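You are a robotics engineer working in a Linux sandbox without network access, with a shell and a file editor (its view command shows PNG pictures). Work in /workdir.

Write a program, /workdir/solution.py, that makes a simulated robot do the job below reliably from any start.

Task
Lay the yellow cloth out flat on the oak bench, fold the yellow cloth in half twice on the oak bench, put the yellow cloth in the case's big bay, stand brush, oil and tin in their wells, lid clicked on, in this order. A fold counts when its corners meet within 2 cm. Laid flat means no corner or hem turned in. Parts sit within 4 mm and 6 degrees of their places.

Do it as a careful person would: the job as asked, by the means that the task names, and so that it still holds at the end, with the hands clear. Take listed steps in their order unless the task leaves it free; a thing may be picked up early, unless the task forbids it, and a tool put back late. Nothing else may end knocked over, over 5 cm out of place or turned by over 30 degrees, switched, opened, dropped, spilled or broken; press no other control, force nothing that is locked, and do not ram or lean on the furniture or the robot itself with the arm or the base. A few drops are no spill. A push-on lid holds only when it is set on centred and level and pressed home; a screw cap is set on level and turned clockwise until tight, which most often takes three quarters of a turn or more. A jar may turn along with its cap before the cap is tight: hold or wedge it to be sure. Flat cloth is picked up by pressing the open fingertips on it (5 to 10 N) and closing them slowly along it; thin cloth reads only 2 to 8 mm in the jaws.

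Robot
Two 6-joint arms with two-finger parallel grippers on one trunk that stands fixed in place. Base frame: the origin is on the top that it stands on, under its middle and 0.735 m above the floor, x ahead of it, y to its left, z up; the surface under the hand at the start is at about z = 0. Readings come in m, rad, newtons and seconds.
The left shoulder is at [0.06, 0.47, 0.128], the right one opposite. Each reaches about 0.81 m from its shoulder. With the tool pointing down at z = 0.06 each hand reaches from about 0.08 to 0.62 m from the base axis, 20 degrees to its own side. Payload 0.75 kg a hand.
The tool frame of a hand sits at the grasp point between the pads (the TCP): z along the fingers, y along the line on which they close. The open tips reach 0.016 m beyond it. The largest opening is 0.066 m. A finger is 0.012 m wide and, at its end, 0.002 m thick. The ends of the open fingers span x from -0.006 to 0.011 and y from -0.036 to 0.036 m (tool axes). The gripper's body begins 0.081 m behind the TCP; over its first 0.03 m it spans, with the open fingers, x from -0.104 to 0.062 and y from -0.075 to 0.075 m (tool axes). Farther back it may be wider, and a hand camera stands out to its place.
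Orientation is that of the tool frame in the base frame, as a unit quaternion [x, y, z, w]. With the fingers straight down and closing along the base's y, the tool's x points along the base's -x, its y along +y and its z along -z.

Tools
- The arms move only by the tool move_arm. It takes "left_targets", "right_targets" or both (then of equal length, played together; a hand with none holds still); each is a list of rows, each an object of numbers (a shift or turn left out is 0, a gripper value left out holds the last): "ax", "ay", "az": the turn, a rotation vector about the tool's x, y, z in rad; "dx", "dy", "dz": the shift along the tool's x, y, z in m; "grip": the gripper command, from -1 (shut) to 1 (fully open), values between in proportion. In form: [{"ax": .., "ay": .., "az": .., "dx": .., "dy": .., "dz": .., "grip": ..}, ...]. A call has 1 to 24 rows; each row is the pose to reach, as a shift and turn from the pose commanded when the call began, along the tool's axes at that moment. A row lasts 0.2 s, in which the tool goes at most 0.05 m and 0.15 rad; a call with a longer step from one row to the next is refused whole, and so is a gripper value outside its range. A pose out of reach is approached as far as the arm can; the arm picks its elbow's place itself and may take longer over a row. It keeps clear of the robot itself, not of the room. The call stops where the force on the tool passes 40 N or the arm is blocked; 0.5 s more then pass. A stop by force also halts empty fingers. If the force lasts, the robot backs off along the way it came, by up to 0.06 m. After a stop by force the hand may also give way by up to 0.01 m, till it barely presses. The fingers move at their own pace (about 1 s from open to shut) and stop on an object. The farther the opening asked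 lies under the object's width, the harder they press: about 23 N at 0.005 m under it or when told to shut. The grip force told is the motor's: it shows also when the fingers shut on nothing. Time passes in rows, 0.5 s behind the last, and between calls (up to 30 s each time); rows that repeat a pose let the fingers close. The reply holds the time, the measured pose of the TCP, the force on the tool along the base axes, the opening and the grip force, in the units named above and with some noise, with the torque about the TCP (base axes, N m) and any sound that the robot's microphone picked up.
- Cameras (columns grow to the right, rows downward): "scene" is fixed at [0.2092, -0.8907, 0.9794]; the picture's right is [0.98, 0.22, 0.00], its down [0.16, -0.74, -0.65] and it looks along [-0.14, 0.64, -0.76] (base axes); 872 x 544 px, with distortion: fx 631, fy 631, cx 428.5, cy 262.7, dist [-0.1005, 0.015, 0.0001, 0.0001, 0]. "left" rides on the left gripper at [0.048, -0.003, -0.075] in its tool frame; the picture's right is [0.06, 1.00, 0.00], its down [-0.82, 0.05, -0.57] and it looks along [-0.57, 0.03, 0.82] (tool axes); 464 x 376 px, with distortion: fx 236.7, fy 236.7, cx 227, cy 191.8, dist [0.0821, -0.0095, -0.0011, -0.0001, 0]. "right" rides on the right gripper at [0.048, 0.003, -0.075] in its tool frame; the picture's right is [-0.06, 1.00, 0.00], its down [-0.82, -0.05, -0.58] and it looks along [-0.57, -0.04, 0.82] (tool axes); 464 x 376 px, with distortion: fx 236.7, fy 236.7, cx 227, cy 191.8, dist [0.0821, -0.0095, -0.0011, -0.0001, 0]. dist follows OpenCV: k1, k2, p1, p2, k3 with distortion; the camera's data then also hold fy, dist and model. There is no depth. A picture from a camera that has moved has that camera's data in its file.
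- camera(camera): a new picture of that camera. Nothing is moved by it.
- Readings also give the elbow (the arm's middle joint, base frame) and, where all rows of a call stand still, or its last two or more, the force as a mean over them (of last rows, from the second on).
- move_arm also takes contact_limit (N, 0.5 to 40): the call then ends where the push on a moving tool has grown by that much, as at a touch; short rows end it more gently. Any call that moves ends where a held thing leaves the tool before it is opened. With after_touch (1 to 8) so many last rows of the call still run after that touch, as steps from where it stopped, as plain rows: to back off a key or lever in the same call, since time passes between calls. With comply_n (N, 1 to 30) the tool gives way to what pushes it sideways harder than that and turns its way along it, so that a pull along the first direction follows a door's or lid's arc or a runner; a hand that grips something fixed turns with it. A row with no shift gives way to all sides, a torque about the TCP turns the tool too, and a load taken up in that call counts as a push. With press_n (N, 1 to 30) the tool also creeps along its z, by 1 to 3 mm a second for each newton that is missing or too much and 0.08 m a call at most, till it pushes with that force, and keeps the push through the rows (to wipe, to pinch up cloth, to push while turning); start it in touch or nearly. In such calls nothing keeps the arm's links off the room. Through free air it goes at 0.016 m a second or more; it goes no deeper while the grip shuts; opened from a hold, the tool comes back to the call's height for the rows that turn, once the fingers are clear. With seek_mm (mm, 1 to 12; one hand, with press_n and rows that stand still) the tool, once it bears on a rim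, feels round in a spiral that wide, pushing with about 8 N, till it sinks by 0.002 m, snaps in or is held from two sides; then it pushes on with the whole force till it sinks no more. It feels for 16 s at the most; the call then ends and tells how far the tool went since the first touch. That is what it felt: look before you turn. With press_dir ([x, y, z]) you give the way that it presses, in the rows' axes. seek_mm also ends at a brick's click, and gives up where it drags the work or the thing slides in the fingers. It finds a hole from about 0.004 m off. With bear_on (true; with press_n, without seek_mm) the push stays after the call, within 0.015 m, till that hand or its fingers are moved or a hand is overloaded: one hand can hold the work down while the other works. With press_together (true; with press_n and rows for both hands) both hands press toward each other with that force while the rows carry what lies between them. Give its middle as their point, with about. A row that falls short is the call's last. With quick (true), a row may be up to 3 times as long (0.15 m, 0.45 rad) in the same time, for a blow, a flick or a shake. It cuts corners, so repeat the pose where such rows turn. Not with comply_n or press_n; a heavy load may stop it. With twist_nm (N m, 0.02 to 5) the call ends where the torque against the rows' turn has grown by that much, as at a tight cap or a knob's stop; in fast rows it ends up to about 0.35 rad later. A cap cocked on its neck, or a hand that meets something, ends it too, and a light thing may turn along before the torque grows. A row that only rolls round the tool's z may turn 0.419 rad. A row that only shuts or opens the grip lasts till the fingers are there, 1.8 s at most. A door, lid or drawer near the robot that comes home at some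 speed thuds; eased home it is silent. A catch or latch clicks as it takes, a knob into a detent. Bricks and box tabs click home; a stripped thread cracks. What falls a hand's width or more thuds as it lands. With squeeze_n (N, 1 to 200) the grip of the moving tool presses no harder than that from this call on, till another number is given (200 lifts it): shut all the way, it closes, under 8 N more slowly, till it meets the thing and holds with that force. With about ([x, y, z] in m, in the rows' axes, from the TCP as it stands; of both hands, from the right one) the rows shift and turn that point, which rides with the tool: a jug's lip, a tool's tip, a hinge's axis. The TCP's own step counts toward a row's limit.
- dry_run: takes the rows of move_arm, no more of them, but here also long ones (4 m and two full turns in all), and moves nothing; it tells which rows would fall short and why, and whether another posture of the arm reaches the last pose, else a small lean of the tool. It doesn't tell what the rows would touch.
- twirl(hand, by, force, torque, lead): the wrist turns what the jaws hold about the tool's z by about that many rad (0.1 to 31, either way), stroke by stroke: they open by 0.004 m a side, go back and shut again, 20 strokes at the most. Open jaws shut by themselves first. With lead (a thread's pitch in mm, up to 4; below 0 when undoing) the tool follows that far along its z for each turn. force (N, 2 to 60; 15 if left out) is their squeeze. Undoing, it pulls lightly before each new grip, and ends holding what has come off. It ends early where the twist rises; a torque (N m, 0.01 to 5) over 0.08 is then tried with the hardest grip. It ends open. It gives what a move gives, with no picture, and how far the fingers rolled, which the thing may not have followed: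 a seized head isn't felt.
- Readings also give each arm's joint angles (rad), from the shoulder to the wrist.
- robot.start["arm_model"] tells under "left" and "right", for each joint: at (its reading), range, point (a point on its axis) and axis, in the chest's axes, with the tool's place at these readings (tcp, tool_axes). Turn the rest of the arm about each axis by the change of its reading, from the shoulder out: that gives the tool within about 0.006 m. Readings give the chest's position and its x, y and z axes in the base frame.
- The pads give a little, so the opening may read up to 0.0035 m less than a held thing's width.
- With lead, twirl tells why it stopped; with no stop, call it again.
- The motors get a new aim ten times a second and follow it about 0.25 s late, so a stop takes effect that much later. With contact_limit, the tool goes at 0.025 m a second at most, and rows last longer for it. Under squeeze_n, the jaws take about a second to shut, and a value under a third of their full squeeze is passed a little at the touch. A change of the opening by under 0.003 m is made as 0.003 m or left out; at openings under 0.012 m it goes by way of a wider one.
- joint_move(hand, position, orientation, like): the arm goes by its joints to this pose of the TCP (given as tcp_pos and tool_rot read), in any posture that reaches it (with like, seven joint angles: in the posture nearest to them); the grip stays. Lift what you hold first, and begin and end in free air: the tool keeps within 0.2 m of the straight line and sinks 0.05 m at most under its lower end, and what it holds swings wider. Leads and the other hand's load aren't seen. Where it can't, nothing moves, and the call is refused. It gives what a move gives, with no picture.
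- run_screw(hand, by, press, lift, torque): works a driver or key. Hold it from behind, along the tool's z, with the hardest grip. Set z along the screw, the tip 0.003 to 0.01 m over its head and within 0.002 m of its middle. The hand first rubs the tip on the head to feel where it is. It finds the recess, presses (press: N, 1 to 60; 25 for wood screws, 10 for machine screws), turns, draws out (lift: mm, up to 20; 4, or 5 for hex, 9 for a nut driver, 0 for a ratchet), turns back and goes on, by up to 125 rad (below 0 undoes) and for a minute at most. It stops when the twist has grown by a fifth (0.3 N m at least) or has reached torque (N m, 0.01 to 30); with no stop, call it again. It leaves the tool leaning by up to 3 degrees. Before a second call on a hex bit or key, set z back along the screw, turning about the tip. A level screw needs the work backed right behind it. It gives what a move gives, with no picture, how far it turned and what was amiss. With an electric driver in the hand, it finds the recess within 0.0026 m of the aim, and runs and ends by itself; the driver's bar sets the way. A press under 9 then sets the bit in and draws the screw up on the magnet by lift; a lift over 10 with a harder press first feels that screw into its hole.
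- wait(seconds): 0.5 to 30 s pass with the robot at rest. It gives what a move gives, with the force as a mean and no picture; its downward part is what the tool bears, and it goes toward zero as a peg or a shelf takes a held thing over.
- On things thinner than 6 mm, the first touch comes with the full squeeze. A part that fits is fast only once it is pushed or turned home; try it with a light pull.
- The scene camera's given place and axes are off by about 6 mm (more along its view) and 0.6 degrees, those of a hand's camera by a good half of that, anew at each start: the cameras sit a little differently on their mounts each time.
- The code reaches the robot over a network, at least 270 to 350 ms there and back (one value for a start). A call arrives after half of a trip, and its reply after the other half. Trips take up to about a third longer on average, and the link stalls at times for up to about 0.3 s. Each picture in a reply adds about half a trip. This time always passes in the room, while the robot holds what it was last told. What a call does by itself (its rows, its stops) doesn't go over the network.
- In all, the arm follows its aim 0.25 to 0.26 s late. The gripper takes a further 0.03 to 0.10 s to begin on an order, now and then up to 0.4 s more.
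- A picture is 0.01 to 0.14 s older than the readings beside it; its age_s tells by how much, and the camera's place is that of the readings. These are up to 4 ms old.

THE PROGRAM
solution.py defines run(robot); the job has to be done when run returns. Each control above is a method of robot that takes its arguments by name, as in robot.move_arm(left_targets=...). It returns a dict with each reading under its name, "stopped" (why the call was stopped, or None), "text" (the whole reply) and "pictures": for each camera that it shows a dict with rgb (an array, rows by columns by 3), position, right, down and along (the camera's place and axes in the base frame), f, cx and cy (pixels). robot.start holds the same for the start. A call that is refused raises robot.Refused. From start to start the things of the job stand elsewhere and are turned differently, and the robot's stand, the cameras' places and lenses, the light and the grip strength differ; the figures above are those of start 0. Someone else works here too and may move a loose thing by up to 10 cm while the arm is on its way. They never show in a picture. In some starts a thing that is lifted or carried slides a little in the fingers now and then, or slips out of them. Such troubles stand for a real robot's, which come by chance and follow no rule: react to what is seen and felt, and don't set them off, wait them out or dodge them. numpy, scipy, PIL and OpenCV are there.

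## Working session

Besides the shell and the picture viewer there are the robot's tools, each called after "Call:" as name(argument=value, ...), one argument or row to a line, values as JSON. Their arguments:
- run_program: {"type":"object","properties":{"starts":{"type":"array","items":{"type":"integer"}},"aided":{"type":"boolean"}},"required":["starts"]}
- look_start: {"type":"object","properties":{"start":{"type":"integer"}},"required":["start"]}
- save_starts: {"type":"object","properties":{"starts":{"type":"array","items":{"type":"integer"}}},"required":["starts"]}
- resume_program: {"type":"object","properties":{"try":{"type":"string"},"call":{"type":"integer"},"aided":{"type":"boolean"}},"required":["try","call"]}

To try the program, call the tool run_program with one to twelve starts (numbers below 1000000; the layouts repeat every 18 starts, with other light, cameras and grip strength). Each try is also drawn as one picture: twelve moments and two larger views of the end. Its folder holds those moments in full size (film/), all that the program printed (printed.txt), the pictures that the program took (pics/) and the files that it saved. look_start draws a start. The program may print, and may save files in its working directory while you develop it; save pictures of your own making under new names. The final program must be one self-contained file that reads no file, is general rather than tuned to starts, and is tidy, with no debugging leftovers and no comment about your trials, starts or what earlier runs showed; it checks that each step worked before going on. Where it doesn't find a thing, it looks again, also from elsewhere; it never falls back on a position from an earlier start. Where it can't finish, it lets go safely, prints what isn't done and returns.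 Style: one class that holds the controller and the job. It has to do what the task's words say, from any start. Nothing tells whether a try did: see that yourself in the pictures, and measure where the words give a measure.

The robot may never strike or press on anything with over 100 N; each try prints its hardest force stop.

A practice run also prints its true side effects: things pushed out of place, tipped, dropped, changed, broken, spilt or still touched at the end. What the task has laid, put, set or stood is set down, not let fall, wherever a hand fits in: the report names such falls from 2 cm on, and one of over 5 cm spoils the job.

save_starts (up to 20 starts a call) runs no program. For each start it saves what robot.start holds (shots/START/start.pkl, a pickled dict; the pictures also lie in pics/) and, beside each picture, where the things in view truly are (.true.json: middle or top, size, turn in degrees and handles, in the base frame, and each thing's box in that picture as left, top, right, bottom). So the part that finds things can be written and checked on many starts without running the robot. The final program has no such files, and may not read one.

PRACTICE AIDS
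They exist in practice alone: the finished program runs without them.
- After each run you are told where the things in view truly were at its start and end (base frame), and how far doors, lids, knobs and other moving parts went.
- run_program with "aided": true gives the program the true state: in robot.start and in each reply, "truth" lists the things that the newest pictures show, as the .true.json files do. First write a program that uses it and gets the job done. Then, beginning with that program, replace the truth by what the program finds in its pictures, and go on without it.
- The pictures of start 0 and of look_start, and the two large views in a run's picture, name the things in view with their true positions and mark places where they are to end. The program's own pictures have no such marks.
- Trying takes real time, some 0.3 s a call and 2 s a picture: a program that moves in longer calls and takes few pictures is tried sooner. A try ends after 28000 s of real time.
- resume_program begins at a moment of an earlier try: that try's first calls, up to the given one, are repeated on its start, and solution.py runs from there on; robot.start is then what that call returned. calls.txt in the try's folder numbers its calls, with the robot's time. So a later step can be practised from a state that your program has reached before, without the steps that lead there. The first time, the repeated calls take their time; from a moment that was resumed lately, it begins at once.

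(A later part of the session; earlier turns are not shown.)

```bash
cd /workdir/dev && cat parts/20_calib.py
```

```text
    # ------------------------------------------------------------------ pictures

    def look(self, camera):
        """A new view: the picture, its colours against those of the bench, and the camera's true pose."""
        picture = self.call("camera", camera=camera)["pictures"][camera]
        return self.make_view(camera, picture)

    def make_view(self, camera, picture):
        axes = np.column_stack([picture["right"], picture["down"], picture["along"]])
        view = SimpleNamespace(
            camera=camera, rgb=np.asarray(picture["rgb"]), dist=np.array(picture.get("dist", np.zeros(5)), float),
            lens=np.array([[picture["f"], 0, picture["cx"]], [0, picture.get("fy", picture["f"]), picture["cy"]],
                           [0, 0, 1]], float),
            given=(np.array(picture["position"], float), turn(turn_of(axes))))
        if camera in HANDS:
            offset, mount = self.arms[camera].mount
            rotation = view.given[1] @ mount.T
            view.angles = self.inverse(camera, view.given[0] - rotation @ offset, rotation)
            view.opening = self.opening(camera)
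        self.locate(view, self.errors[camera])
        self.colour(view)
        return view

    def locate(self, view, errors):
        """Set a view's camera pose for these calibration errors."""
        if view.camera in HANDS:
            offset, mount = self.arms[view.camera].mount
            view.tool = position, rotation = self.true_tool(view.camera, view.angles, errors)
            view.pos = position + rotation @ (offset + errors[12:15])
            view.rot = rotation @ turn(errors[9:12]) @ mount
        else:
            view.pos, view.rot = view.given[0] + errors[3:], turn(errors[:3]) @ view.given[1]

    def colour(self, view):
        """Add maps of brightness, redness and yellowness relative to the bench's wood, and of the robot."""
        smooth = cv2.GaussianBlur(view.rgb.astype(np.float32), (0, 0), 0.7)
        red, green, blue = np.moveaxis(np.log(smooth + 6), -1, 0)
        fingers = self.finger_mask(view) if view.camera in HANDS else np.zeros(red.shape, np.uint8)
        view.fingers, view.tones = fingers, {}
        bench = project(view, grid((0.0, 0.55), (-0.5, 0.55), 0.005, 0.0).reshape(-1, 3))
        bench = bench[in_picture(view, bench) & (sample(fingers, bench) == 0)]
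        tones = np.c_[sample(red - green, bench), sample(green - blue, bench), sample(green, bench)]
        if view.camera not in self.wood:
            self.wood[view.camera] = np.median(tones[(tones[:, 0] > 0.15) & (tones[:, 1] < 0.75)], axis=0)
        wood = self.wood[view.camera].copy()
        tones = tones[(np.abs(tones[:, :2] - wood[:2]) < [0.08, 0.12]).all(1)]
        if len(tones) > 50:
            wood[2] = np.median(tones[:, 2])
        view.light = smooth[..., 1] / np.exp(wood[2])
        view.redness, view.yellowness = red - green - wood[0], green - blue - wood[1]
        view.case_red = ((view.redness - view.yellowness > 0.3) & (view.redness > 0.06)).astype(np.uint8)
        grey = (view.light < 0.75) & (view.redness < -0.1) & (view.yellowness < -0.12)
        view.robot = cv2.dilate(cv2.morphologyEx(grey.astype(np.uint8), cv2.MORPH_OPEN, disc(1)), disc(2)) | fingers

    def finger_mask(self, view):
        """The part of a hand camera's picture that its own fingers cover."""
        mask = np.zeros(view.rgb.shape[:2], np.uint8)
        position, rotation = view.tool
        for side in (-1, 1):
            outline = np.array([[0.008, 0.045, -0.022], [0.008, 0.0255, -0.005], [0.008, 0.002, 0.016],
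                                [0.008, 0, 0.016], [-0.0019, 0, 0.016], [-0.0079, 0, -0.02], [-0.0135, 0, -0.054],
                                [-0.0135, 0.03, -0.054], [0.0, 0.06, -0.04]])
            outline[:, 1] = side * (outline[:, 1] + view.opening / 2)
            points = np.vstack([np.linspace(a, b, 4) for a, b in zip(outline, outline[1:])])
            cv2.fillPoly(mask, [np.round(project(view, position + points @ rotation.T)).astype(np.int32)], 1)
        if view.opening < 0.01:
            cv2.fillConvexPoly(mask, cv2.convexHull(cv2.findNonZero(mask)), 1)
        return cv2.dilate(mask, disc(3))

    # ------------------------------------------------------------------ calibration

    def from_case(self, points, case=None):
        """Base-frame position of points given in the case's frame."""
        x, y, yaw = self.case if case is None else case
        return np.asarray(points) @ about_z(yaw).T + [x, y, 0.0]

    def case_edges(self, view):
        """Borders of the case's red parts as this view sees them, in the case's frame."""
        eye = (view.pos - at(self.case, 0.0)) @ about_z(self.case[2])
        long, wide = CASE_HALF
        inner_long, inner_wide = long - CASE_WALL, wide - CASE_WALL
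        edges = []
        for side in (1, -1):
            z = 0.0 if side * eye[0] > long else CASE_RIM
            edges.append(edge_line([side * long, -0.1, z], [side * long, 0.1, z], [side, 0, 0], 20))
            z = 0.0 if side * eye[1] > wide else CASE_RIM
            edges.append(edge_line([-0.145, side * wide, z], [0.145, side * wide, z], [0, side, 0], 28))
            z = (CASE_FLOOR if side > 0 else CASE_BLOCK) if side * eye[0] < inner_long else CASE_RIM
            edges.append(edge_line([side * inner_long, -0.085, z], [side * inner_long, 0.085, z], [-side, 0, 0], 16))
            for start, end, floor, count in ((-0.03, 0.13, CASE_FLOOR, 16), (-0.14, -0.08, CASE_BLOCK, 6)):
                z = floor if side * eye[1] < inner_wide else CASE_RIM
                edges.append(edge_line([start, side * inner_wide, z], [end, side * inner_wide, z], [0, -side, 0], count))
        edges += [edge_ring(np.array([x, y, CASE_BLOCK]), radius, 24) for x, y, radius in WELLS.values()]
        return np.concatenate(edges, axis=1)

    def sight_case(self, view, reach):
        """Match the case's edges in a view."""
        def gate(spots, across):
            clear = sample(view.robot, spots) < 0.3
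            if reach > 4:
                inside = np.maximum.reduce([sample(view.case_red, spots - k * across) for k in (2, 4, 7)])
                return clear & (inside > 0.5) & (sample(view.case_red, spots + 3 * across) < 0.5)
            return clear

        local = self.case_edges(view)
        edges = local @ about_z(self.case[2]).T
        edges[0] = self.from_case(local[0])
        found, pixels, normals = find_edges(view, edges, view.light, reach, 0.05, gate)
        return SimpleNamespace(view=view, thing="case", points=local[0][found], pixels=pixels[found],
                               normals=normals[found])

    def sight_fingers(self, view, reach):
        """Match the outline of the open fingertips, which ties the camera to the gripper."""
        edges = []
        for side in (-1, 1):
            y = side * view.opening / 2
            edges += [edge_line([0.006, y, 0.016], [0.0001, y, 0.016], [0, -side, 0], 6),
                      edge_line([-0.0025, y, 0.0124], [-0.0079, y, -0.02], [0, -side, 0], 10),
                      edge_line([0.008, y + side * 0.0055, 0.01285], [0.008, y + side * 0.0255, -0.005], [0, 0, 1], 8)]
        local = np.concatenate(edges, axis=1)
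        position, rotation = view.tool
        edges = local @ rotation.T
        edges[0] += position
        found, pixels, normals = find_edges(view, edges, np.minimum(view.light, 1.0), reach, 0.08)
        return SimpleNamespace(view=view, thing="fingers", points=local[0][found], pixels=pixels[found],
                               normals=normals[found])

    def misfit(self, sighting, case, places):
        """Pixel distances between the edges found in a sighting and those of the model."""
        if sighting.thing == "case":
            points = self.from_case(sighting.points, case)
        elif sighting.thing == "fingers":
            points = sighting.view.tool[0] + sighting.points @ sighting.view.tool[1].T
        else:
            points = sighting.points + at(places[sighting.thing], 0.0)
        return ((project(sighting.view, points) - sighting.pixels) * sighting.normals).sum(1)

    def adjust(self, sightings, tolerance=1.0, rounds=8):
        """Fit the errors of arms and cameras, and the places of the things seen, to these sightings."""
        cameras = [camera for camera in self.errors if any(s.view.camera == camera for s in sightings)]
        things = [thing for thing in self.places if any(s.thing == thing for s in sightings)]
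        start = [self.case] + [self.errors[camera] for camera in cameras] + [self.places[thing] for thing in things]
        spread = np.concatenate([[0.05, 0.05, 0.2]] + [ARM_SPREAD if c in HANDS else SCENE_SPREAD for c in cameras]
                                + [[0.05, 0.05]] * len(things))
        expected = np.concatenate([self.case] + [0 * self.errors[c] for c in cameras] + [self.places[t] for t in things])
        cuts = np.cumsum([len(part) for part in start])[:-1]

        def unpack(values):
            case, *rest = np.split(values, cuts)
            return case, dict(zip(cameras, rest)), dict(zip(things, rest[len(cameras):]))

        def residuals(values):
            case, errors, places = unpack(values)
            parts = [2.0 * (values - expected) / spread]
            for sighting in sightings:
                self.locate(sighting.view, errors[sighting.view.camera])
                off = self.misfit(sighting, case, places) / tolerance
                parts.append(np.sign(off) * np.sqrt(np.log1p(off**2)))
            return np.concatenate(parts)

        values = least_squares(residuals, np.concatenate(start), x_scale=spread, max_nfev=rounds).x
        self.case, errors, places = unpack(values)
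        self.errors.update(errors)
        self.places.update(places)
        for sighting in sightings:
            self.locate(sighting.view, self.errors[sighting.view.camera])

    def match_case(self, view, reaches):
        """Find the case's edges in a view whose pose is still rough, by a fit of that camera alone."""
        guess = (view.pos, view.rot)
        best = None
        tilts = [(0, 0)] + [(a, b) for a in (-0.07, 0, 0.07) for b in (-0.07, 0, 0.07) if (a or b) and reaches[0] > 20]
        for tilt in tilts:
            change = np.r_[guess[1] @ [*tilt, 0.0], np.zeros(3)]

            def residuals(values, sighting=None, weight=1.0):
                view.pos, view.rot = guess[0] + values[3:], turn(values[:3]) @ guess[1]
                if sighting:
                    return np.r_[self.misfit(sighting, self.case, None), weight * values / np.repeat([0.06, 0.02], 3)]

            for reach in reaches:
                residuals(change)
                sighting = self.sight_case(view, reach)
                fit = least_squares(residuals, change, loss="cauchy", f_scale=max(0.5, reach / 6), x_scale=0.01,
                                    args=(sighting, reach / 4), max_nfev=12)
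                change = fit.x
            good = np.abs(fit.fun[:-6]) < 1.2
            if best is None or good.sum() > len(best.points):
                best = sighting
                best.points, best.pixels, best.normals = sighting.points[good], sighting.pixels[good], sighting.normals[good]
        view.pos, view.rot = guess
        return best

    def spot_case(self, view):
        """Rough pose of the case from the red that a view shows, or None."""
        step = 0.004
        points = grid((-0.3, 0.8), (-0.75, 0.8), step, CASE_BLOCK)
        pixels = project(view, points)
        red = sample(view.case_red, pixels)
        seen = in_picture(view, pixels) & (sample(view.robot, pixels) < 0.5)
        evidence = (seen * (red - 0.15)).astype(np.float32)
        offsets = grid((-0.22, 0.221), (-0.22, 0.221), step, 0.0)
        best = (0.0, None)
        for yaw in np.radians(np.arange(0, 360, 4)):
            local = offsets @ about_z(yaw)
            border = np.max(np.abs(local[..., :2]) - CASE_HALF, axis=-1)
            pattern = np.where(np.abs(border + 0.002) < 0.009, 1.0, np.where(border < 0.03, -0.3, 0.0))
            for x, y, radius in WELLS.values():
                pattern[norm(local[..., :2] - [x, y]) < radius] = 1.0
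            scores = cv2.matchTemplate(evidence, pattern.astype(np.float32), cv2.TM_CCORR)
            ix, iy = np.unravel_index(scores.argmax(), scores.shape)
            if scores[ix, iy] > best[0]:
                best = (scores[ix, iy], np.r_[points[ix, iy, :2] + 0.22, wrap(yaw)])
        return best[1] if best[0] > 250 else None

    def aim(self, hand, tip, target, yaw):
        """Aim a hand's camera from `tip` at `target`, as near to this yaw as the joints allow."""
        tip = np.asarray(tip, float)
        for shift in (0.0, 0.3, -0.3, 0.6, -0.6):
            rotation = hand_viewing(tip, target, yaw + shift)
            if self.slack(hand, tip, rotation) > 0.05:
                return not self.travel(hand, tip, rotation, OPEN, height=0.1)
        return False

    def calibrate_on(self, hand, stations):
        """Look at the case from these (tip, target, yaw) and refit the calibration after each view."""
        used = 0
        for tip, target, yaw in stations:
            if not self.aim(hand, tip, target, yaw):
                continue
            self.call("wait", seconds=0.5)
            view = self.look(hand)
            if not used:
                for reach in (14, 8, 3):
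                    fingers = self.sight_fingers(view, reach)
                    self.adjust([fingers], tolerance=reach / 3)
                self.sightings.append(fingers)
                self.colour(view)
            sighting = self.match_case(view, (30, 15, 8, 4, 3) if used < 2 else (15, 8, 4, 3))
            if len(sighting.points) > 60:
                used += 1
                self.sightings += [sighting, self.sight_fingers(view, 3)]
                self.adjust(self.sightings, tolerance=6.0, rounds=4)
                self.adjust(self.sightings, rounds=5)
        if used < 3:
            raise Unfinished(f"the {hand} arm could not be calibrated on the case")

    def calibrate(self):
        for hand in HANDS:
            self.sync(hand)
        self.park(*HANDS)
        view = self.look("scene")
        self.case = self.spot_case(view)
        if self.case is None:
            raise Unfinished("the case was not found")
        self.sightings.append(self.match_case(view, (12, 8, 4, 3)))
        self.adjust(self.sightings, tolerance=4.0)
        self.adjust(self.sightings)
        yaw = self.case[2]
        spot = self.from_case
        self.calibrate_on("right", [(spot([0.0, 0, 0.23]), spot([-0.02, 0, 0]), yaw),
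                                    (spot([-0.11, 0, 0.10]), spot([-0.10, 0, 0]), yaw),
                                    (spot([-0.09, -0.02, 0.12]), spot([-0.09, 0.01, 0]), yaw + 1.5),
                                    (spot([0.14, 0.0, 0.18]), spot([0.02, 0, 0]), yaw + 2.6),
                                    (spot([0.14, 0.15, 0.2]), spot([0.12, 0.12, 0]), yaw - 1.9),
                                    (spot([-0.05, 0.22, 0.16]), spot([-0.04, 0.18, 0]), yaw - 1.3)])
        self.park("right")
        self.calibrate_on("left", [(spot([0.0, 0.2, 0.2]), spot([0.0, 0.0, 0]), yaw - 1.57),
                                   (spot([-0.07, 0.18, 0.11]), spot([-0.04, 0.04, 0]), yaw - 0.9),
                                   (spot([0.14, 0.27, 0.16]), spot([0.0, 0.02, 0]), yaw - 2.3),
                                   (spot([0.05, 0.4, 0.25]), spot([0.02, 0.15, 0]), yaw - 1.4),
                                   (spot([-0.05, 0.44, 0.15]), spot([-0.02, 0.25, 0]), yaw - 1.4)])

    def park(self, *hands):
        """Take hands to their own ends of the bench, out of the other's way and of the scene camera's."""
        for hand in hands:
            yaw = -0.3 * (hand == "right")
            tip = at(SHOULDERS[hand] + 0.36 * along(yaw), 0.22)
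            if norm(self.pose(hand)[0] - tip) > 0.02:
                self.travel(hand, tip, hand_down(yaw))
```

```bash
cd /workdir/dev && cat parts/50_things_see.py parts/60_things_do.py parts/90_work.py; cat ../solution.py
```

```text
    # ------------------------------------------------------------------ seeing the things

    @staticmethod
    def tone(view, name):
        """How much each pixel of a view has one of the things' tones."""
        light, redness, yellowness = view.light, view.redness, view.yellowness
        if name == "wax":
            return ramp(light, 0.8, 1.15) * ramp(yellowness, 0.5, 0.32) * ramp(yellowness - redness, 0.04, 0.14)
        if name == "blue":
            return ramp(redness + yellowness, -0.15, -0.6) * ramp(light, 0.15, 0.3)
        if name == "grey":
            return ramp(redness + yellowness, 0.0, -0.25) * ramp(light, 0.9, 0.6)
        if name == "amber":
            return ramp(redness, 0.02, 0.2) * ramp(yellowness, 0.15, 0.5)
        shade = np.log(light + 0.05) * (1 if name in ("bright", "wood") else -1)
        if name in ("bright", "dark"):
            return 0.8 * shade
        return np.where((yellowness < 0.33) & (redness + yellowness > -0.6), 1.5 * shade, -2.0)

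    def rate(self, view, rims, feet, band):
        """How well these rims, standing at each of these places, match a view, up to 1.

        Each rim has to have its tone `band` inside it, and not outside it.
        """
        toward = np.arctan2(*(view.pos - feet)[:, 1::-1].T)
        ratings, showing = [], []
        for z, radius, first, last, tone in rims:
            if tone not in view.tones:
                view.tones[tone] = self.tone(view, tone)
            angles = toward[:, None, None] + np.outer([1, -1], np.linspace(first, last, 7))
            outward = np.stack([np.cos(angles), np.sin(angles), 0 * angles], -1)
            inner, outer = (project(view, feet[:, None, None] + z * UP + (radius + way * band) * outward) for way in (-1, 1))
            seen = in_picture(view, outer) & (sample(view.fingers, outer) + sample(view.fingers, inner) == 0)
            contrast = np.minimum(sample(view.tones[tone], inner) - sample(view.tones[tone], outer), 1.0)
            ratings.append((contrast * seen).sum(-1) / np.maximum(seen.sum(-1), 1))
            showing.append(seen.mean(-1))
        ratings, showing = np.hstack(ratings), np.hstack(showing)
        mean = (ratings * showing).sum(1) / np.maximum(showing.sum(1), 0.1)
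        return (mean + np.where(showing > 0.4, ratings, mean[:, None]).min(1)) / 2 * ramp(showing.mean(1), 0.35, 0.65)

    def match(self, view, rims, feet, least):
        """The place, to a fraction of a millimetre, by the best of `feet` for these rims; None if that rates under `least`."""
        feet = feet[in_picture(view, project(view, feet)) & (norm(feet - view.pos) < 0.56)]
        ratings = self.rate(view, rims, feet, 0.0025) - least if len(feet) else np.array([-1.0])
        self.note("match", rims[0][4], self.rate(view, rims, feet[[ratings.argmax()]], 0.0025).round(2) if len(feet) else None, feet[ratings.argmax()] if len(feet) else None)
        if ratings.max() < 0:
            return None
        feet = around(feet[ratings.argmax()], 0.004, 0.0004)
        ratings = self.rate(view, rims, feet, np.clip(0.006 * norm(feet[0] - view.pos), 0.0007, 0.002))
        return feet[(ratings > ratings.max() - 0.04) & (norm(feet - feet[ratings.argmax()]) < 0.002)].mean(0)

    def ground(self, points):
        """Height of what a thing would stand on at these points."""
        local = (points - at(self.case, 0.0)) @ about_z(self.case[2])
        return np.where((np.abs(local[..., :2]) < CASE_HALF).all(-1), CASE_BLOCK, 0.0)

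    def sight(self, view, name, near, reach, least=0.45):
        """Where a view shows a thing standing within `reach` of `near`, or None."""
        feet = around(near, reach, 0.003)
        feet[:, 2] = self.ground(feet)
        free = (np.abs(feet[:, :2] - BENCH_MIDDLE) < BENCH_HALF).all(1) & (norm(feet[:, :2]) > MAST_RADIUS)
        for known in set(self.feet) - {name}:
            if (known, name) != ("tin", "lid") or known not in self.packed:
                free &= norm((feet - self.feet[known])[:, :2]) > THINGS[known].radius + 0.008
        foot = self.match(view, THINGS[name].rims, feet[free], least)
        if foot is None and name in self.feet:
            foot = self.match(view, THINGS[name].rims, feet[free & (norm((feet - self.feet[name])[:, :2]) < 0.02)], 0.3)
        return foot

    def look_beside(self, hand, spot, yaw):
        """A close view that slants down on a spot, from as near to this yaw as the hand can take it; or None."""
        for shift, back in product((0.0, 0.4, -0.4, 0.8, -0.8, 1.3, -1.3, 1.9, -1.9, 2.5, -2.5), (0.03, 0.08)):
            tip = at(spot[:2] - back * along(yaw + shift), 0.075 + back)
            pose = (tip, hand_viewing(tip, at(spot, 0.0), yaw + shift))
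            if self.slack(hand, *pose) > 0.05 and room_gap(*pose) > 0.01:
                self.make_room(other(hand), pose)
                self.travel(hand, *pose, OPEN, height=0.11)
                return self.look(hand)
        return None

    def confirm(self, name, foot):
        """Look closely, from two sides if need be, where a thing seems to be; notes its place if it is there."""
        hand = "left" if foot[1] > -0.03 else "right"
        for shift in (0.0, 1.1 if hand == "left" else -1.1):
            view = self.look_beside(hand, foot, heading(foot[:2] - SHOULDERS[hand]) + shift)
            seen = view and self.sight(view, name, foot, 0.12 if name in self.feet else 0.04)
            if seen is not None:
                self.feet[name] = seen
                return True
        self.feet.pop(name, None)
        return False

    def find(self, *names):
        """Look for things where they were last, then all over the bench, until each is found."""
        missing = [name for name in names if name not in self.feet or not self.confirm(name, self.feet[name])]
        for (hand, side), (x, y, yaw) in product(zip(HANDS, (1, -1)), LOOKOUTS):
            if not missing:
                return
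            tip, yaw = np.array([x, side * y, 0.27]), side * yaw
            self.park(other(hand))
            if self.aim(hand, tip, at(tip[:2] + 0.15 * along(yaw), 0.0), yaw):
                view = self.look(hand)
                for name in missing[:]:
                    foot = self.sight(view, name, at(tip[:2] + 0.15 * along(yaw), 0.0), 0.35, 0.5 if name == "brush" else 0.33)
                    if foot is not None and self.confirm(name, foot):
                        missing.remove(name)
        if missing:
            raise Unfinished(f"the {missing[0]} was not found standing on the bench")

    def move_case(self, case):
        """Note a new pose of the case, and so of the things that stand in it."""
        for name in set(self.feet) & set(self.packed):
            self.feet[name] = self.from_case((self.feet[name] - at(self.case, 0.0)) @ about_z(self.case[2]), case)
        self.case = case

    def follow_case(self, view, spot, reaches=(24, 12, 6, 3, 2)):
        """Fit the case's pose to its edges round a spot of it; says whether the view bears that out."""
        start = self.case
        for reach in reaches:
            sighting = self.sight_case(view, reach)
            near = 1 / (1 + (norm(sighting.points[:, :2] - spot[:2]) / 0.12) ** 2)
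            fit = least_squares(lambda case: np.r_[near * self.misfit(sighting, case, None), (case - start) * [50, 50, 10]],
                                self.case, loss="cauchy", f_scale=max(0.5, reach / 6), x_scale=0.01, max_nfev=12)
            self.case = fit.x
        good = np.abs(self.misfit(sighting, self.case, None)) < 1.2
        self.case = start
        self.note("case", ((fit.x - start) * 1000).round(1), good.sum(), len(good), near[good].sum().round())
        if good.sum() < max(30, 0.5 * len(good)):
            return False
        self.move_case(fit.x)
        return True

    def find_case(self):
        """Look at the case from above, and search for it anew if it is not where it was."""
        for tries_left in (2, 1, 0):
            view = self.look_down("right", self.from_case([0.03, 0.0, 0.0])[:2], 0.25)
            if view and self.follow_case(view, np.zeros(2)):
                return view
            self.park("right")
            case = self.spot_case(self.look("scene"))
            if case is None or not tries_left:
                raise Unfinished("the case was not found again")
            self.move_case(case)

    # ------------------------------------------------------------------ handling the things

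    def plan_grasp(self, hand, name, goal, yaws=None):
        """How a hand takes a thing and how it is turned at the goal for its foot, the thing staying upright; or None."""
        thing = THINGS[name]
        opening = min(OPEN, thing.width + 0.024)
        plans = []
        for tilt in (0.0, 0.15, -0.15, 0.3, -0.3, 0.45, -0.45):
            ends = []
            for foot, jaws, allowed in ((self.feet[name], opening, None), (goal, thing.width + 0.009, yaws)):
                waist = heading(foot[:2] - SHOULDERS[hand])
                rated = [(-1.0, 0.0)]
                for yaw in waist + np.arange(-2.4, 2.41, 0.2) if allowed is None else waist + wrap(allowed - waist):
                    poses = [(foot + z * UP, hand_down(yaw, tilt * along(yaw))) for z in (thing.hold, 0.105)]
                    if all(self.slack(hand, *pose) > 0.07 and room_gap(*pose) > 0.01 for pose in poses):
                        gap = self.things_gap(*poses[0], jaws, name)
                        rated.append((min(gap, 0.012) - 0.001 * abs(yaw - waist) - 0.003 * self.chance.random() * self.retry, yaw))
                ends.append(max(rated))
            rating = min(ends)[0] - 0.02 * abs(tilt)
            if min(ends)[0] > -0.004:
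                first, last = (hand_down(yaw, tilt * along(yaw)) for _, yaw in ends)
                plans.append(SimpleNamespace(hand=hand, name=name, rating=rating, yaw=ends[0][1], tilt=tilt,
                                             first=first, last=last, opening=opening))
                if rating > 0.008 - 0.02 * abs(tilt):
                    break
        return max(plans, key=lambda plan: plan.rating, default=None)

    def holds(self, plan):
        return abs(self.opening(plan.hand) - THINGS[plan.name].width + 0.0015) < 0.006

    def grasp(self, plan):
        """Look at a thing, come down on it and close the jaws; says whether they hold it."""
        hand, name = plan.hand, plan.name
        view = self.look_beside(hand, self.feet[name], plan.yaw)
        foot = view and self.sight(view, name, self.feet[name], 0.12)
        if foot is None or norm(foot - self.feet[name]) > 0.015:
            self.feet[name] = self.feet[name] if foot is None else foot
            self.find(name)
            return False
        self.feet[name] = foot
        thing = THINGS[name]
        stopped = (self.travel(hand, foot + 0.105 * UP, plan.first, plan.opening, height=0.105)
                   or self.go(hand, (foot + (thing.height + 0.01) * UP, plan.first), step=0.02))
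        if not stopped:
            self.settle(hand)
            stopped = self.go(hand, (foot + thing.hold * UP, plan.first), step=0.008)
        if not stopped and norm(self.pose(hand)[0] - foot - thing.hold * UP) < 0.007:
            self.settle(hand, tries=1)
            self.st(hand, 'at grasp')
            self.set_jaws([hand], [0.0] * 3, squeeze_n=20)
            tip, rotation = self.pose(hand)
            plan.held = rotation.T @ (foot - tip) * [1, 0, 1]
            self.tt(plan, 'closed')
            if self.holds(plan):
                del self.feet[name]
                return True
        self.release(plan, foot)
        return False

    def held_foot(self, plan):
        tip, rotation = self.pose(plan.hand)
        return tip + rotation @ plan.held

    def bring(self, plan, foot, **options):
        """Move the held thing's foot straight to a point."""
        return self.go(plan.hand, (foot - plan.last @ plan.held, plan.last), **options)

    def carry(self, plan, foot):
        """Take the held thing to where its foot is at `foot`, as low as the way allows; says whether it is still held."""
        hand, thing = plan.hand, THINGS[plan.name]
        start, end = self.pose(hand), (foot - plan.last @ plan.held, plan.last)
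        first, last = (np.array([norm(way), heading(way)]) for way in (start[0][:2] - SHOULDERS[hand], end[0][:2] - SHOULDERS[hand]))
        count = 2 + int(max(norm(end[0] - start[0]) / 0.02, norm(turn_of(start[1].T @ end[1])) / 0.12))
        rotations = [start[1]] + [rotation for _, rotation in self.between(hand, start, end, count)]
        self.make_room(other(hand), end)
        there, ways = self.pose(other(hand)), []
        for bulge in (0.0, 0.05, -0.05, 0.1, -0.1):
            points, lifts, cost = [], [], 0.02 * abs(bulge)
            for share, rotation in zip(np.linspace(0, 1, count + 1), rotations):
                radius, angle = first + share * (last - first) + [bulge * np.sin(np.pi * share), 0.0]
                tip = at(SHOULDERS[hand] + radius * along(angle), -(rotation @ plan.held)[2])
                base = edge_ring(tip + rotation @ plan.held, thing.radius + 0.004, 10)[0]
                lowest = 0.012 + 1.5 * self.ground(base).max()
                lifts.append(next((lift for lift in (lowest, 0.045, 0.095) if self.clearance(base + lift * UP) > 0.006
                                   and self.things_gap(tip + lift * UP, rotation, thing.width) > 0.006), 0.095))
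                pose = (tip + lifts[-1] * UP, rotation)
                cost += lifts[-1] / count + (min(self.slack(hand, *pose) - 0.03, room_gap(*pose), hands_gap(pose, there)) < 0.008)
                points.append(tip)
            lifts = -minimum_filter1d(-np.array(lifts), 3)
            ways.append((cost, [(tip + lift * UP, rotation) for tip, lift, rotation in zip(points, lifts, rotations)]))
        self.note("carry", [round(c, 3) for c, _ in ways])
        stopped = self.go(hand, *min(ways, key=lambda way: way[0])[1], end, step=0.025)
        self.tt(plan, 'carried')
        if not stopped and self.holds(plan):
            return True
        self.abandon(plan)
        return False

    def release(self, plan, foot):
        """Open the jaws a little and draw the hand up off the thing."""
        thing = THINGS[plan.name]
        self.set_jaws([plan.hand], [min(OPEN, max(thing.width + 0.01, self.opening(plan.hand)))] * 2, squeeze_n=200)
        tip, rotation = self.pose(plan.hand)
        self.go(plan.hand, *[(at(tip, max(tip[2], z)), rotation) for z in (foot[2] + thing.height + 0.01, 0.11)], step=0.015)
        self.feet[plan.name] = foot

    def abandon(self, plan):
        """Set down what the jaws still hold, right where they are, and look where the thing is."""
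        foot = self.held_foot(plan)
        foot[2] = self.ground(foot)
        if self.holds(plan):
            rotation = self.pose(plan.hand)[1]
            self.go(plan.hand, (foot - rotation @ plan.held, rotation), step=0.005, free=False)
        self.release(plan, foot)
        self.find(plan.name)

    def shift(self, name, spots):
        """Stand a thing on the first of these spots of the bench that is free and that a hand can take it to."""
        others = [foot for known, foot in self.feet.items() if known != name]
        spots = [at(spot, 0.0) for spot in spots]
        spots.sort(key=lambda spot: -min([0.09] + [norm(spot - foot) for foot in others]))
        plans = ((spot, self.plan_grasp(hand, name, spot)) for spot in spots[:6] for hand in HANDS)
        spot, plan = next(((spot, plan) for spot, plan in plans if plan), (None, None))
        if plan is None:
            raise Unfinished(f"the {name} stands where no hand can take it")
        self.note("shift", name, plan.hand, self.feet[name], spot, round(plan.yaw, 2), plan.tilt, round(plan.rating, 4))
        if self.grasp(plan) and self.carry(plan, spot + 0.012 * UP):
            self.bring(plan, spot - 0.003 * UP, step=0.004, free=False)
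            self.tt(plan, 'down')
            self.release(plan, at(self.held_foot(plan), 0.0))
            self.tt(plan, 'released')

    def clear_bench(self):
        """Move the things that stand in the cloth's way to the left end of the bench."""
        for tries_left in range(11, -1, -1):
            hindering = [name for name, thing in THINGS.items()
                         if -0.3 < self.feet[name][1] < 0.31 + 0.6 * thing.height and name not in self.packed]
            if not hindering:
                break
            if not tries_left:
                raise Unfinished("the things could not be cleared out of the cloth's way")
            if self.heap is None:
                self.park(*HANDS)
                cloth = self.map_cloth([self.look("scene")], 0.01)
                self.heap = cloth and cv2.distanceTransform(1 - cloth.mask, cv2.DIST_L2, 3) * 0.001
            name = max(hindering, key=lambda name: self.feet[name][1] + THINGS[name].height)
            self.retry = tries_left < 7
            self.shift(name, sorted(STORE_SPOTS, key=lambda spot: norm(spot - self.feet[name][:2]) - 0.7 * spot[1]))
        self.heap, self.retry = None, False

    def place_of(self, name):
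        """Where a thing's foot belongs."""
        if name == "lid":
            return self.feet["tin"] + LID_SEAT * UP
        return self.from_case([*WELLS[name][:2], CASE_FLOOR])

    def plan_seat(self, name):
        """The grasp by which the right hand puts a thing in its place; the wide ones go in cornerwise between the walls."""
        turns = np.pi / 4 + np.arange(4) * np.pi / 2 if name in ("tin", "lid") else np.arange(0.0, 2 * np.pi, 0.2)
        return self.plan_grasp("right", name, self.place_of(name), self.case[2] + turns)

    def line_up(self, plan):
        """Where the held thing has to go down, or None.

        It is held a little beyond that place, so that one picture shows its base and, behind it, the rim that it is to meet.
        """
        name = plan.name
        place = self.place_of(name)
        rim = ((THINGS["tin"].height - LID_SEAT, THINGS["tin"].rims[0][1], 0.05, 1.1, "wax") if name == "lid"
               else (CASE_BLOCK - CASE_FLOOR, WELLS[name][2], 0.05, 1.1, "dark"))
        self.bring(plan, at(place - 0.013 * plan.last[:, 0], 0.042), step=0.01)
        view = self.look(plan.hand)
        foot = self.match(view, THINGS[name].base, around(self.held_foot(plan), 0.006, 0.001), 0.3)
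        seen = self.match(view, [rim], around(place, 0.008, 0.001), 0.3)
        self.note("in hand", None if foot is None else ((foot - self.held_foot(plan)) * 1000).round(1), "place", None if seen is None else ((seen - place) * 1000).round(1))
        if foot is not None:
            tip, rotation = self.pose(plan.hand)
            plan.held = rotation.T @ (foot - tip)
        return seen if self.holds(plan) else None

    def lower(self, plan, place, rim):
        """Lower the held thing onto a place in small steps, until the soft arm lags because the thing bears."""
        self.bring(plan, at(place, rim + 0.012), step=0.006)
        self.settle(plan.hand, within=0.0006)
        lags = []
        for z in np.arange(rim + 0.008, place[2] - 0.006, -0.002):
            self.bring(plan, at(place, z), free=np.array([1, 1, 0]) * (z > rim - 0.002))
            lags.append(self.held_foot(plan)[2] - z)
            self.tt(plan, f'lower {z:.3f} {((self.held_foot(plan) - at(place, z)) * 1000).round(1)}')
            if lags[-1] > min(lags) + 0.0025:
                break

    def insert(self, plan):
        """Set the held thing into its well, or the lid over the tin, feeling round if it bears on the rim."""
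        rim = CASE_FLOOR + THINGS["tin"].height if plan.name == "lid" else CASE_BLOCK
        for offset in ((0, 0), (1, 0), (-1, 0), (0, 1), (0, -1), (2, 0), (-2, 0)):
            place = self.line_up(plan)
            if place is None:
                break
            self.lower(plan, place + at(plan.last[:2, :2] @ offset * 0.0015, 0.0), rim)
            if self.holds(plan) and self.held_foot(plan)[2] < place[2] + 0.006:
                return True
            self.bring(plan, at(self.held_foot(plan), rim + 0.012), step=0.008)
        return False

    def in_place(self, plan):
        """Look whether a thing that has been let go hides the red floor of its well, or the lid lies on the tin."""
        name = plan.name
        view = self.look(plan.hand)
        self.follow_case(view, WELLS.get(name, WELLS["tin"]))
        place = self.place_of(name)
        if name == "lid":
            foot = self.match(view, THINGS[name].rims, around(place + 0.002 * UP, 0.012, 0.002), 0.4)
            self.note("in place", name, None if foot is None else ((foot - place) * 1000).round(1))
            return foot is not None and norm((foot - place)[:2]) < 0.005
        well = project(view, edge_ring(at(place, CASE_BLOCK), 0.6 * WELLS[name][2], 24)[0])
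        self.note("well red", sample(view.case_red, well).mean())
        return sample(view.case_red, well).mean() < 0.2

    def click_lid(self, plan):
        """Press the middle of the lid with the shut fingertips; says whether it went home."""
        hand, top = plan.hand, self.place_of("lid") + THINGS["lid"].height * UP
        rotation = self.upright(hand, top, heading(-plan.last[:, 0]))
        self.go(hand, *[(top + z * UP, rotation, 0.0) for z in (0.06, 0.06, 0.06, 0.014)], step=0.015)
        self.settle(hand)
        self.heard = ""
        for force in (12, 20, 28):
            self.set_jaws([hand], [0.0] * 12, press_n=force, press_dir=self.press_way(hand))
            self.st(hand, f'press {force}'); self.tt(plan, 'pressed')
            if "snap" in self.heard:
                break
        home = "snap" in self.heard or self.pose(hand)[0][2] < top[2] + 0.002
        self.go(hand, (top + 0.08 * UP, rotation), step=0.015)
        return home

    def seat(self, plan):
        """Take a thing from the bench to its place in the case; says whether it is there."""
        name = plan.name
        self.park("left")
        self.note("seat", name, self.feet[name], round(plan.yaw, 2), plan.tilt, round(plan.rating, 4), round(heading(-plan.last[:, 0]), 2))
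        if not self.grasp(plan):
            return False
        start = self.held_foot(plan)
        if not self.carry(plan, at(self.place_of(name) - 0.013 * plan.last[:, 0], 0.044)):
            return False
        if not self.insert(plan):
            if self.holds(plan):
                self.bring(plan, at(self.held_foot(plan), 0.044), step=0.01)
                plan.last = plan.first
                if not self.carry(plan, at(start, 0.012)):
                    return False
            self.abandon(plan)
            self.find_case()
            return False
        self.release(plan, self.place_of(name))
        self.tt(plan, 'released')
        self.packed.append(name)
        tip, rotation = self.pose(plan.hand)
        back = (tip + rotation[:, 0] * [0.025, 0.025, 0.0], rotation, OPEN)
        self.go(plan.hand, back if room_gap(*back[:2]) > 0.01 else (tip, rotation, OPEN), step=0.01)
        if self.in_place(plan) and (name != "lid" or self.click_lid(plan)):
            return True
        self.packed.remove(name)
        self.find(name)
        return False

    def pack(self, name):
        """Put a thing in its place in the case, by way of the bench's middle if only the left hand reaches it."""
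        for attempt in range(8):
            self.retry = attempt > 2
            plan = self.plan_seat(name)
            if plan is None or abs(plan.tilt) > 0.2 or self.feet[name][2] > 0.0:
                self.shift(name, RELAY_SPOTS)
            elif self.seat(plan):
                return
        raise Unfinished(f"the {name} could not be put in its place")

def run(robot):
    Job(robot).work()
import sys; sys.path.insert(0,'/workdir/dev')
from exp5 import *
class Exp(P):
    def work(s):
        s.cal()
        s.find(*THINGS)
        for n in THINGS:
            try: s.say('FOUND',n,mm(s.feet[n]),'true',mm(s.tr(n)['centre']))
            except Exception: pass
        s.clear_bench(); s.ck('cleared')
        s.park(*HANDS); cl=s.map_cloth([s.look('scene')],0.01); heap=cv2.distanceTransform(1-cl.mask,cv2.DIST_L2,3)*.001
        G=grid((.13,.4),(-.12,.12),.01,0).reshape(-1,3)[:,:2]; G=G[(norm(G-SHOULDERS['left'])<.58)&(norm(G-SHOULDERS['right'])<.58)&(norm(G)>.16)]
        d=np.minimum(sample(heap,((G-map_points((0,0)))*1000)[:,::-1]),.07)-.05*norm(G-[.22,-.02]); s.say('relay',G[d.argmax()],d.max())
        if d.max()<0.04: 
            s.say('no relay room'); return
        J.RELAY_SPOTS=[G[d.argmax()]]; s.heap=heap
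        s.find_case()
        for n in ('brush','oil','tin','lid'): s.pack(n); s.ck(n)
        s.park(*HANDS); s.look('scene'); s.things()
def run(robot): launch(Exp,robot)
```

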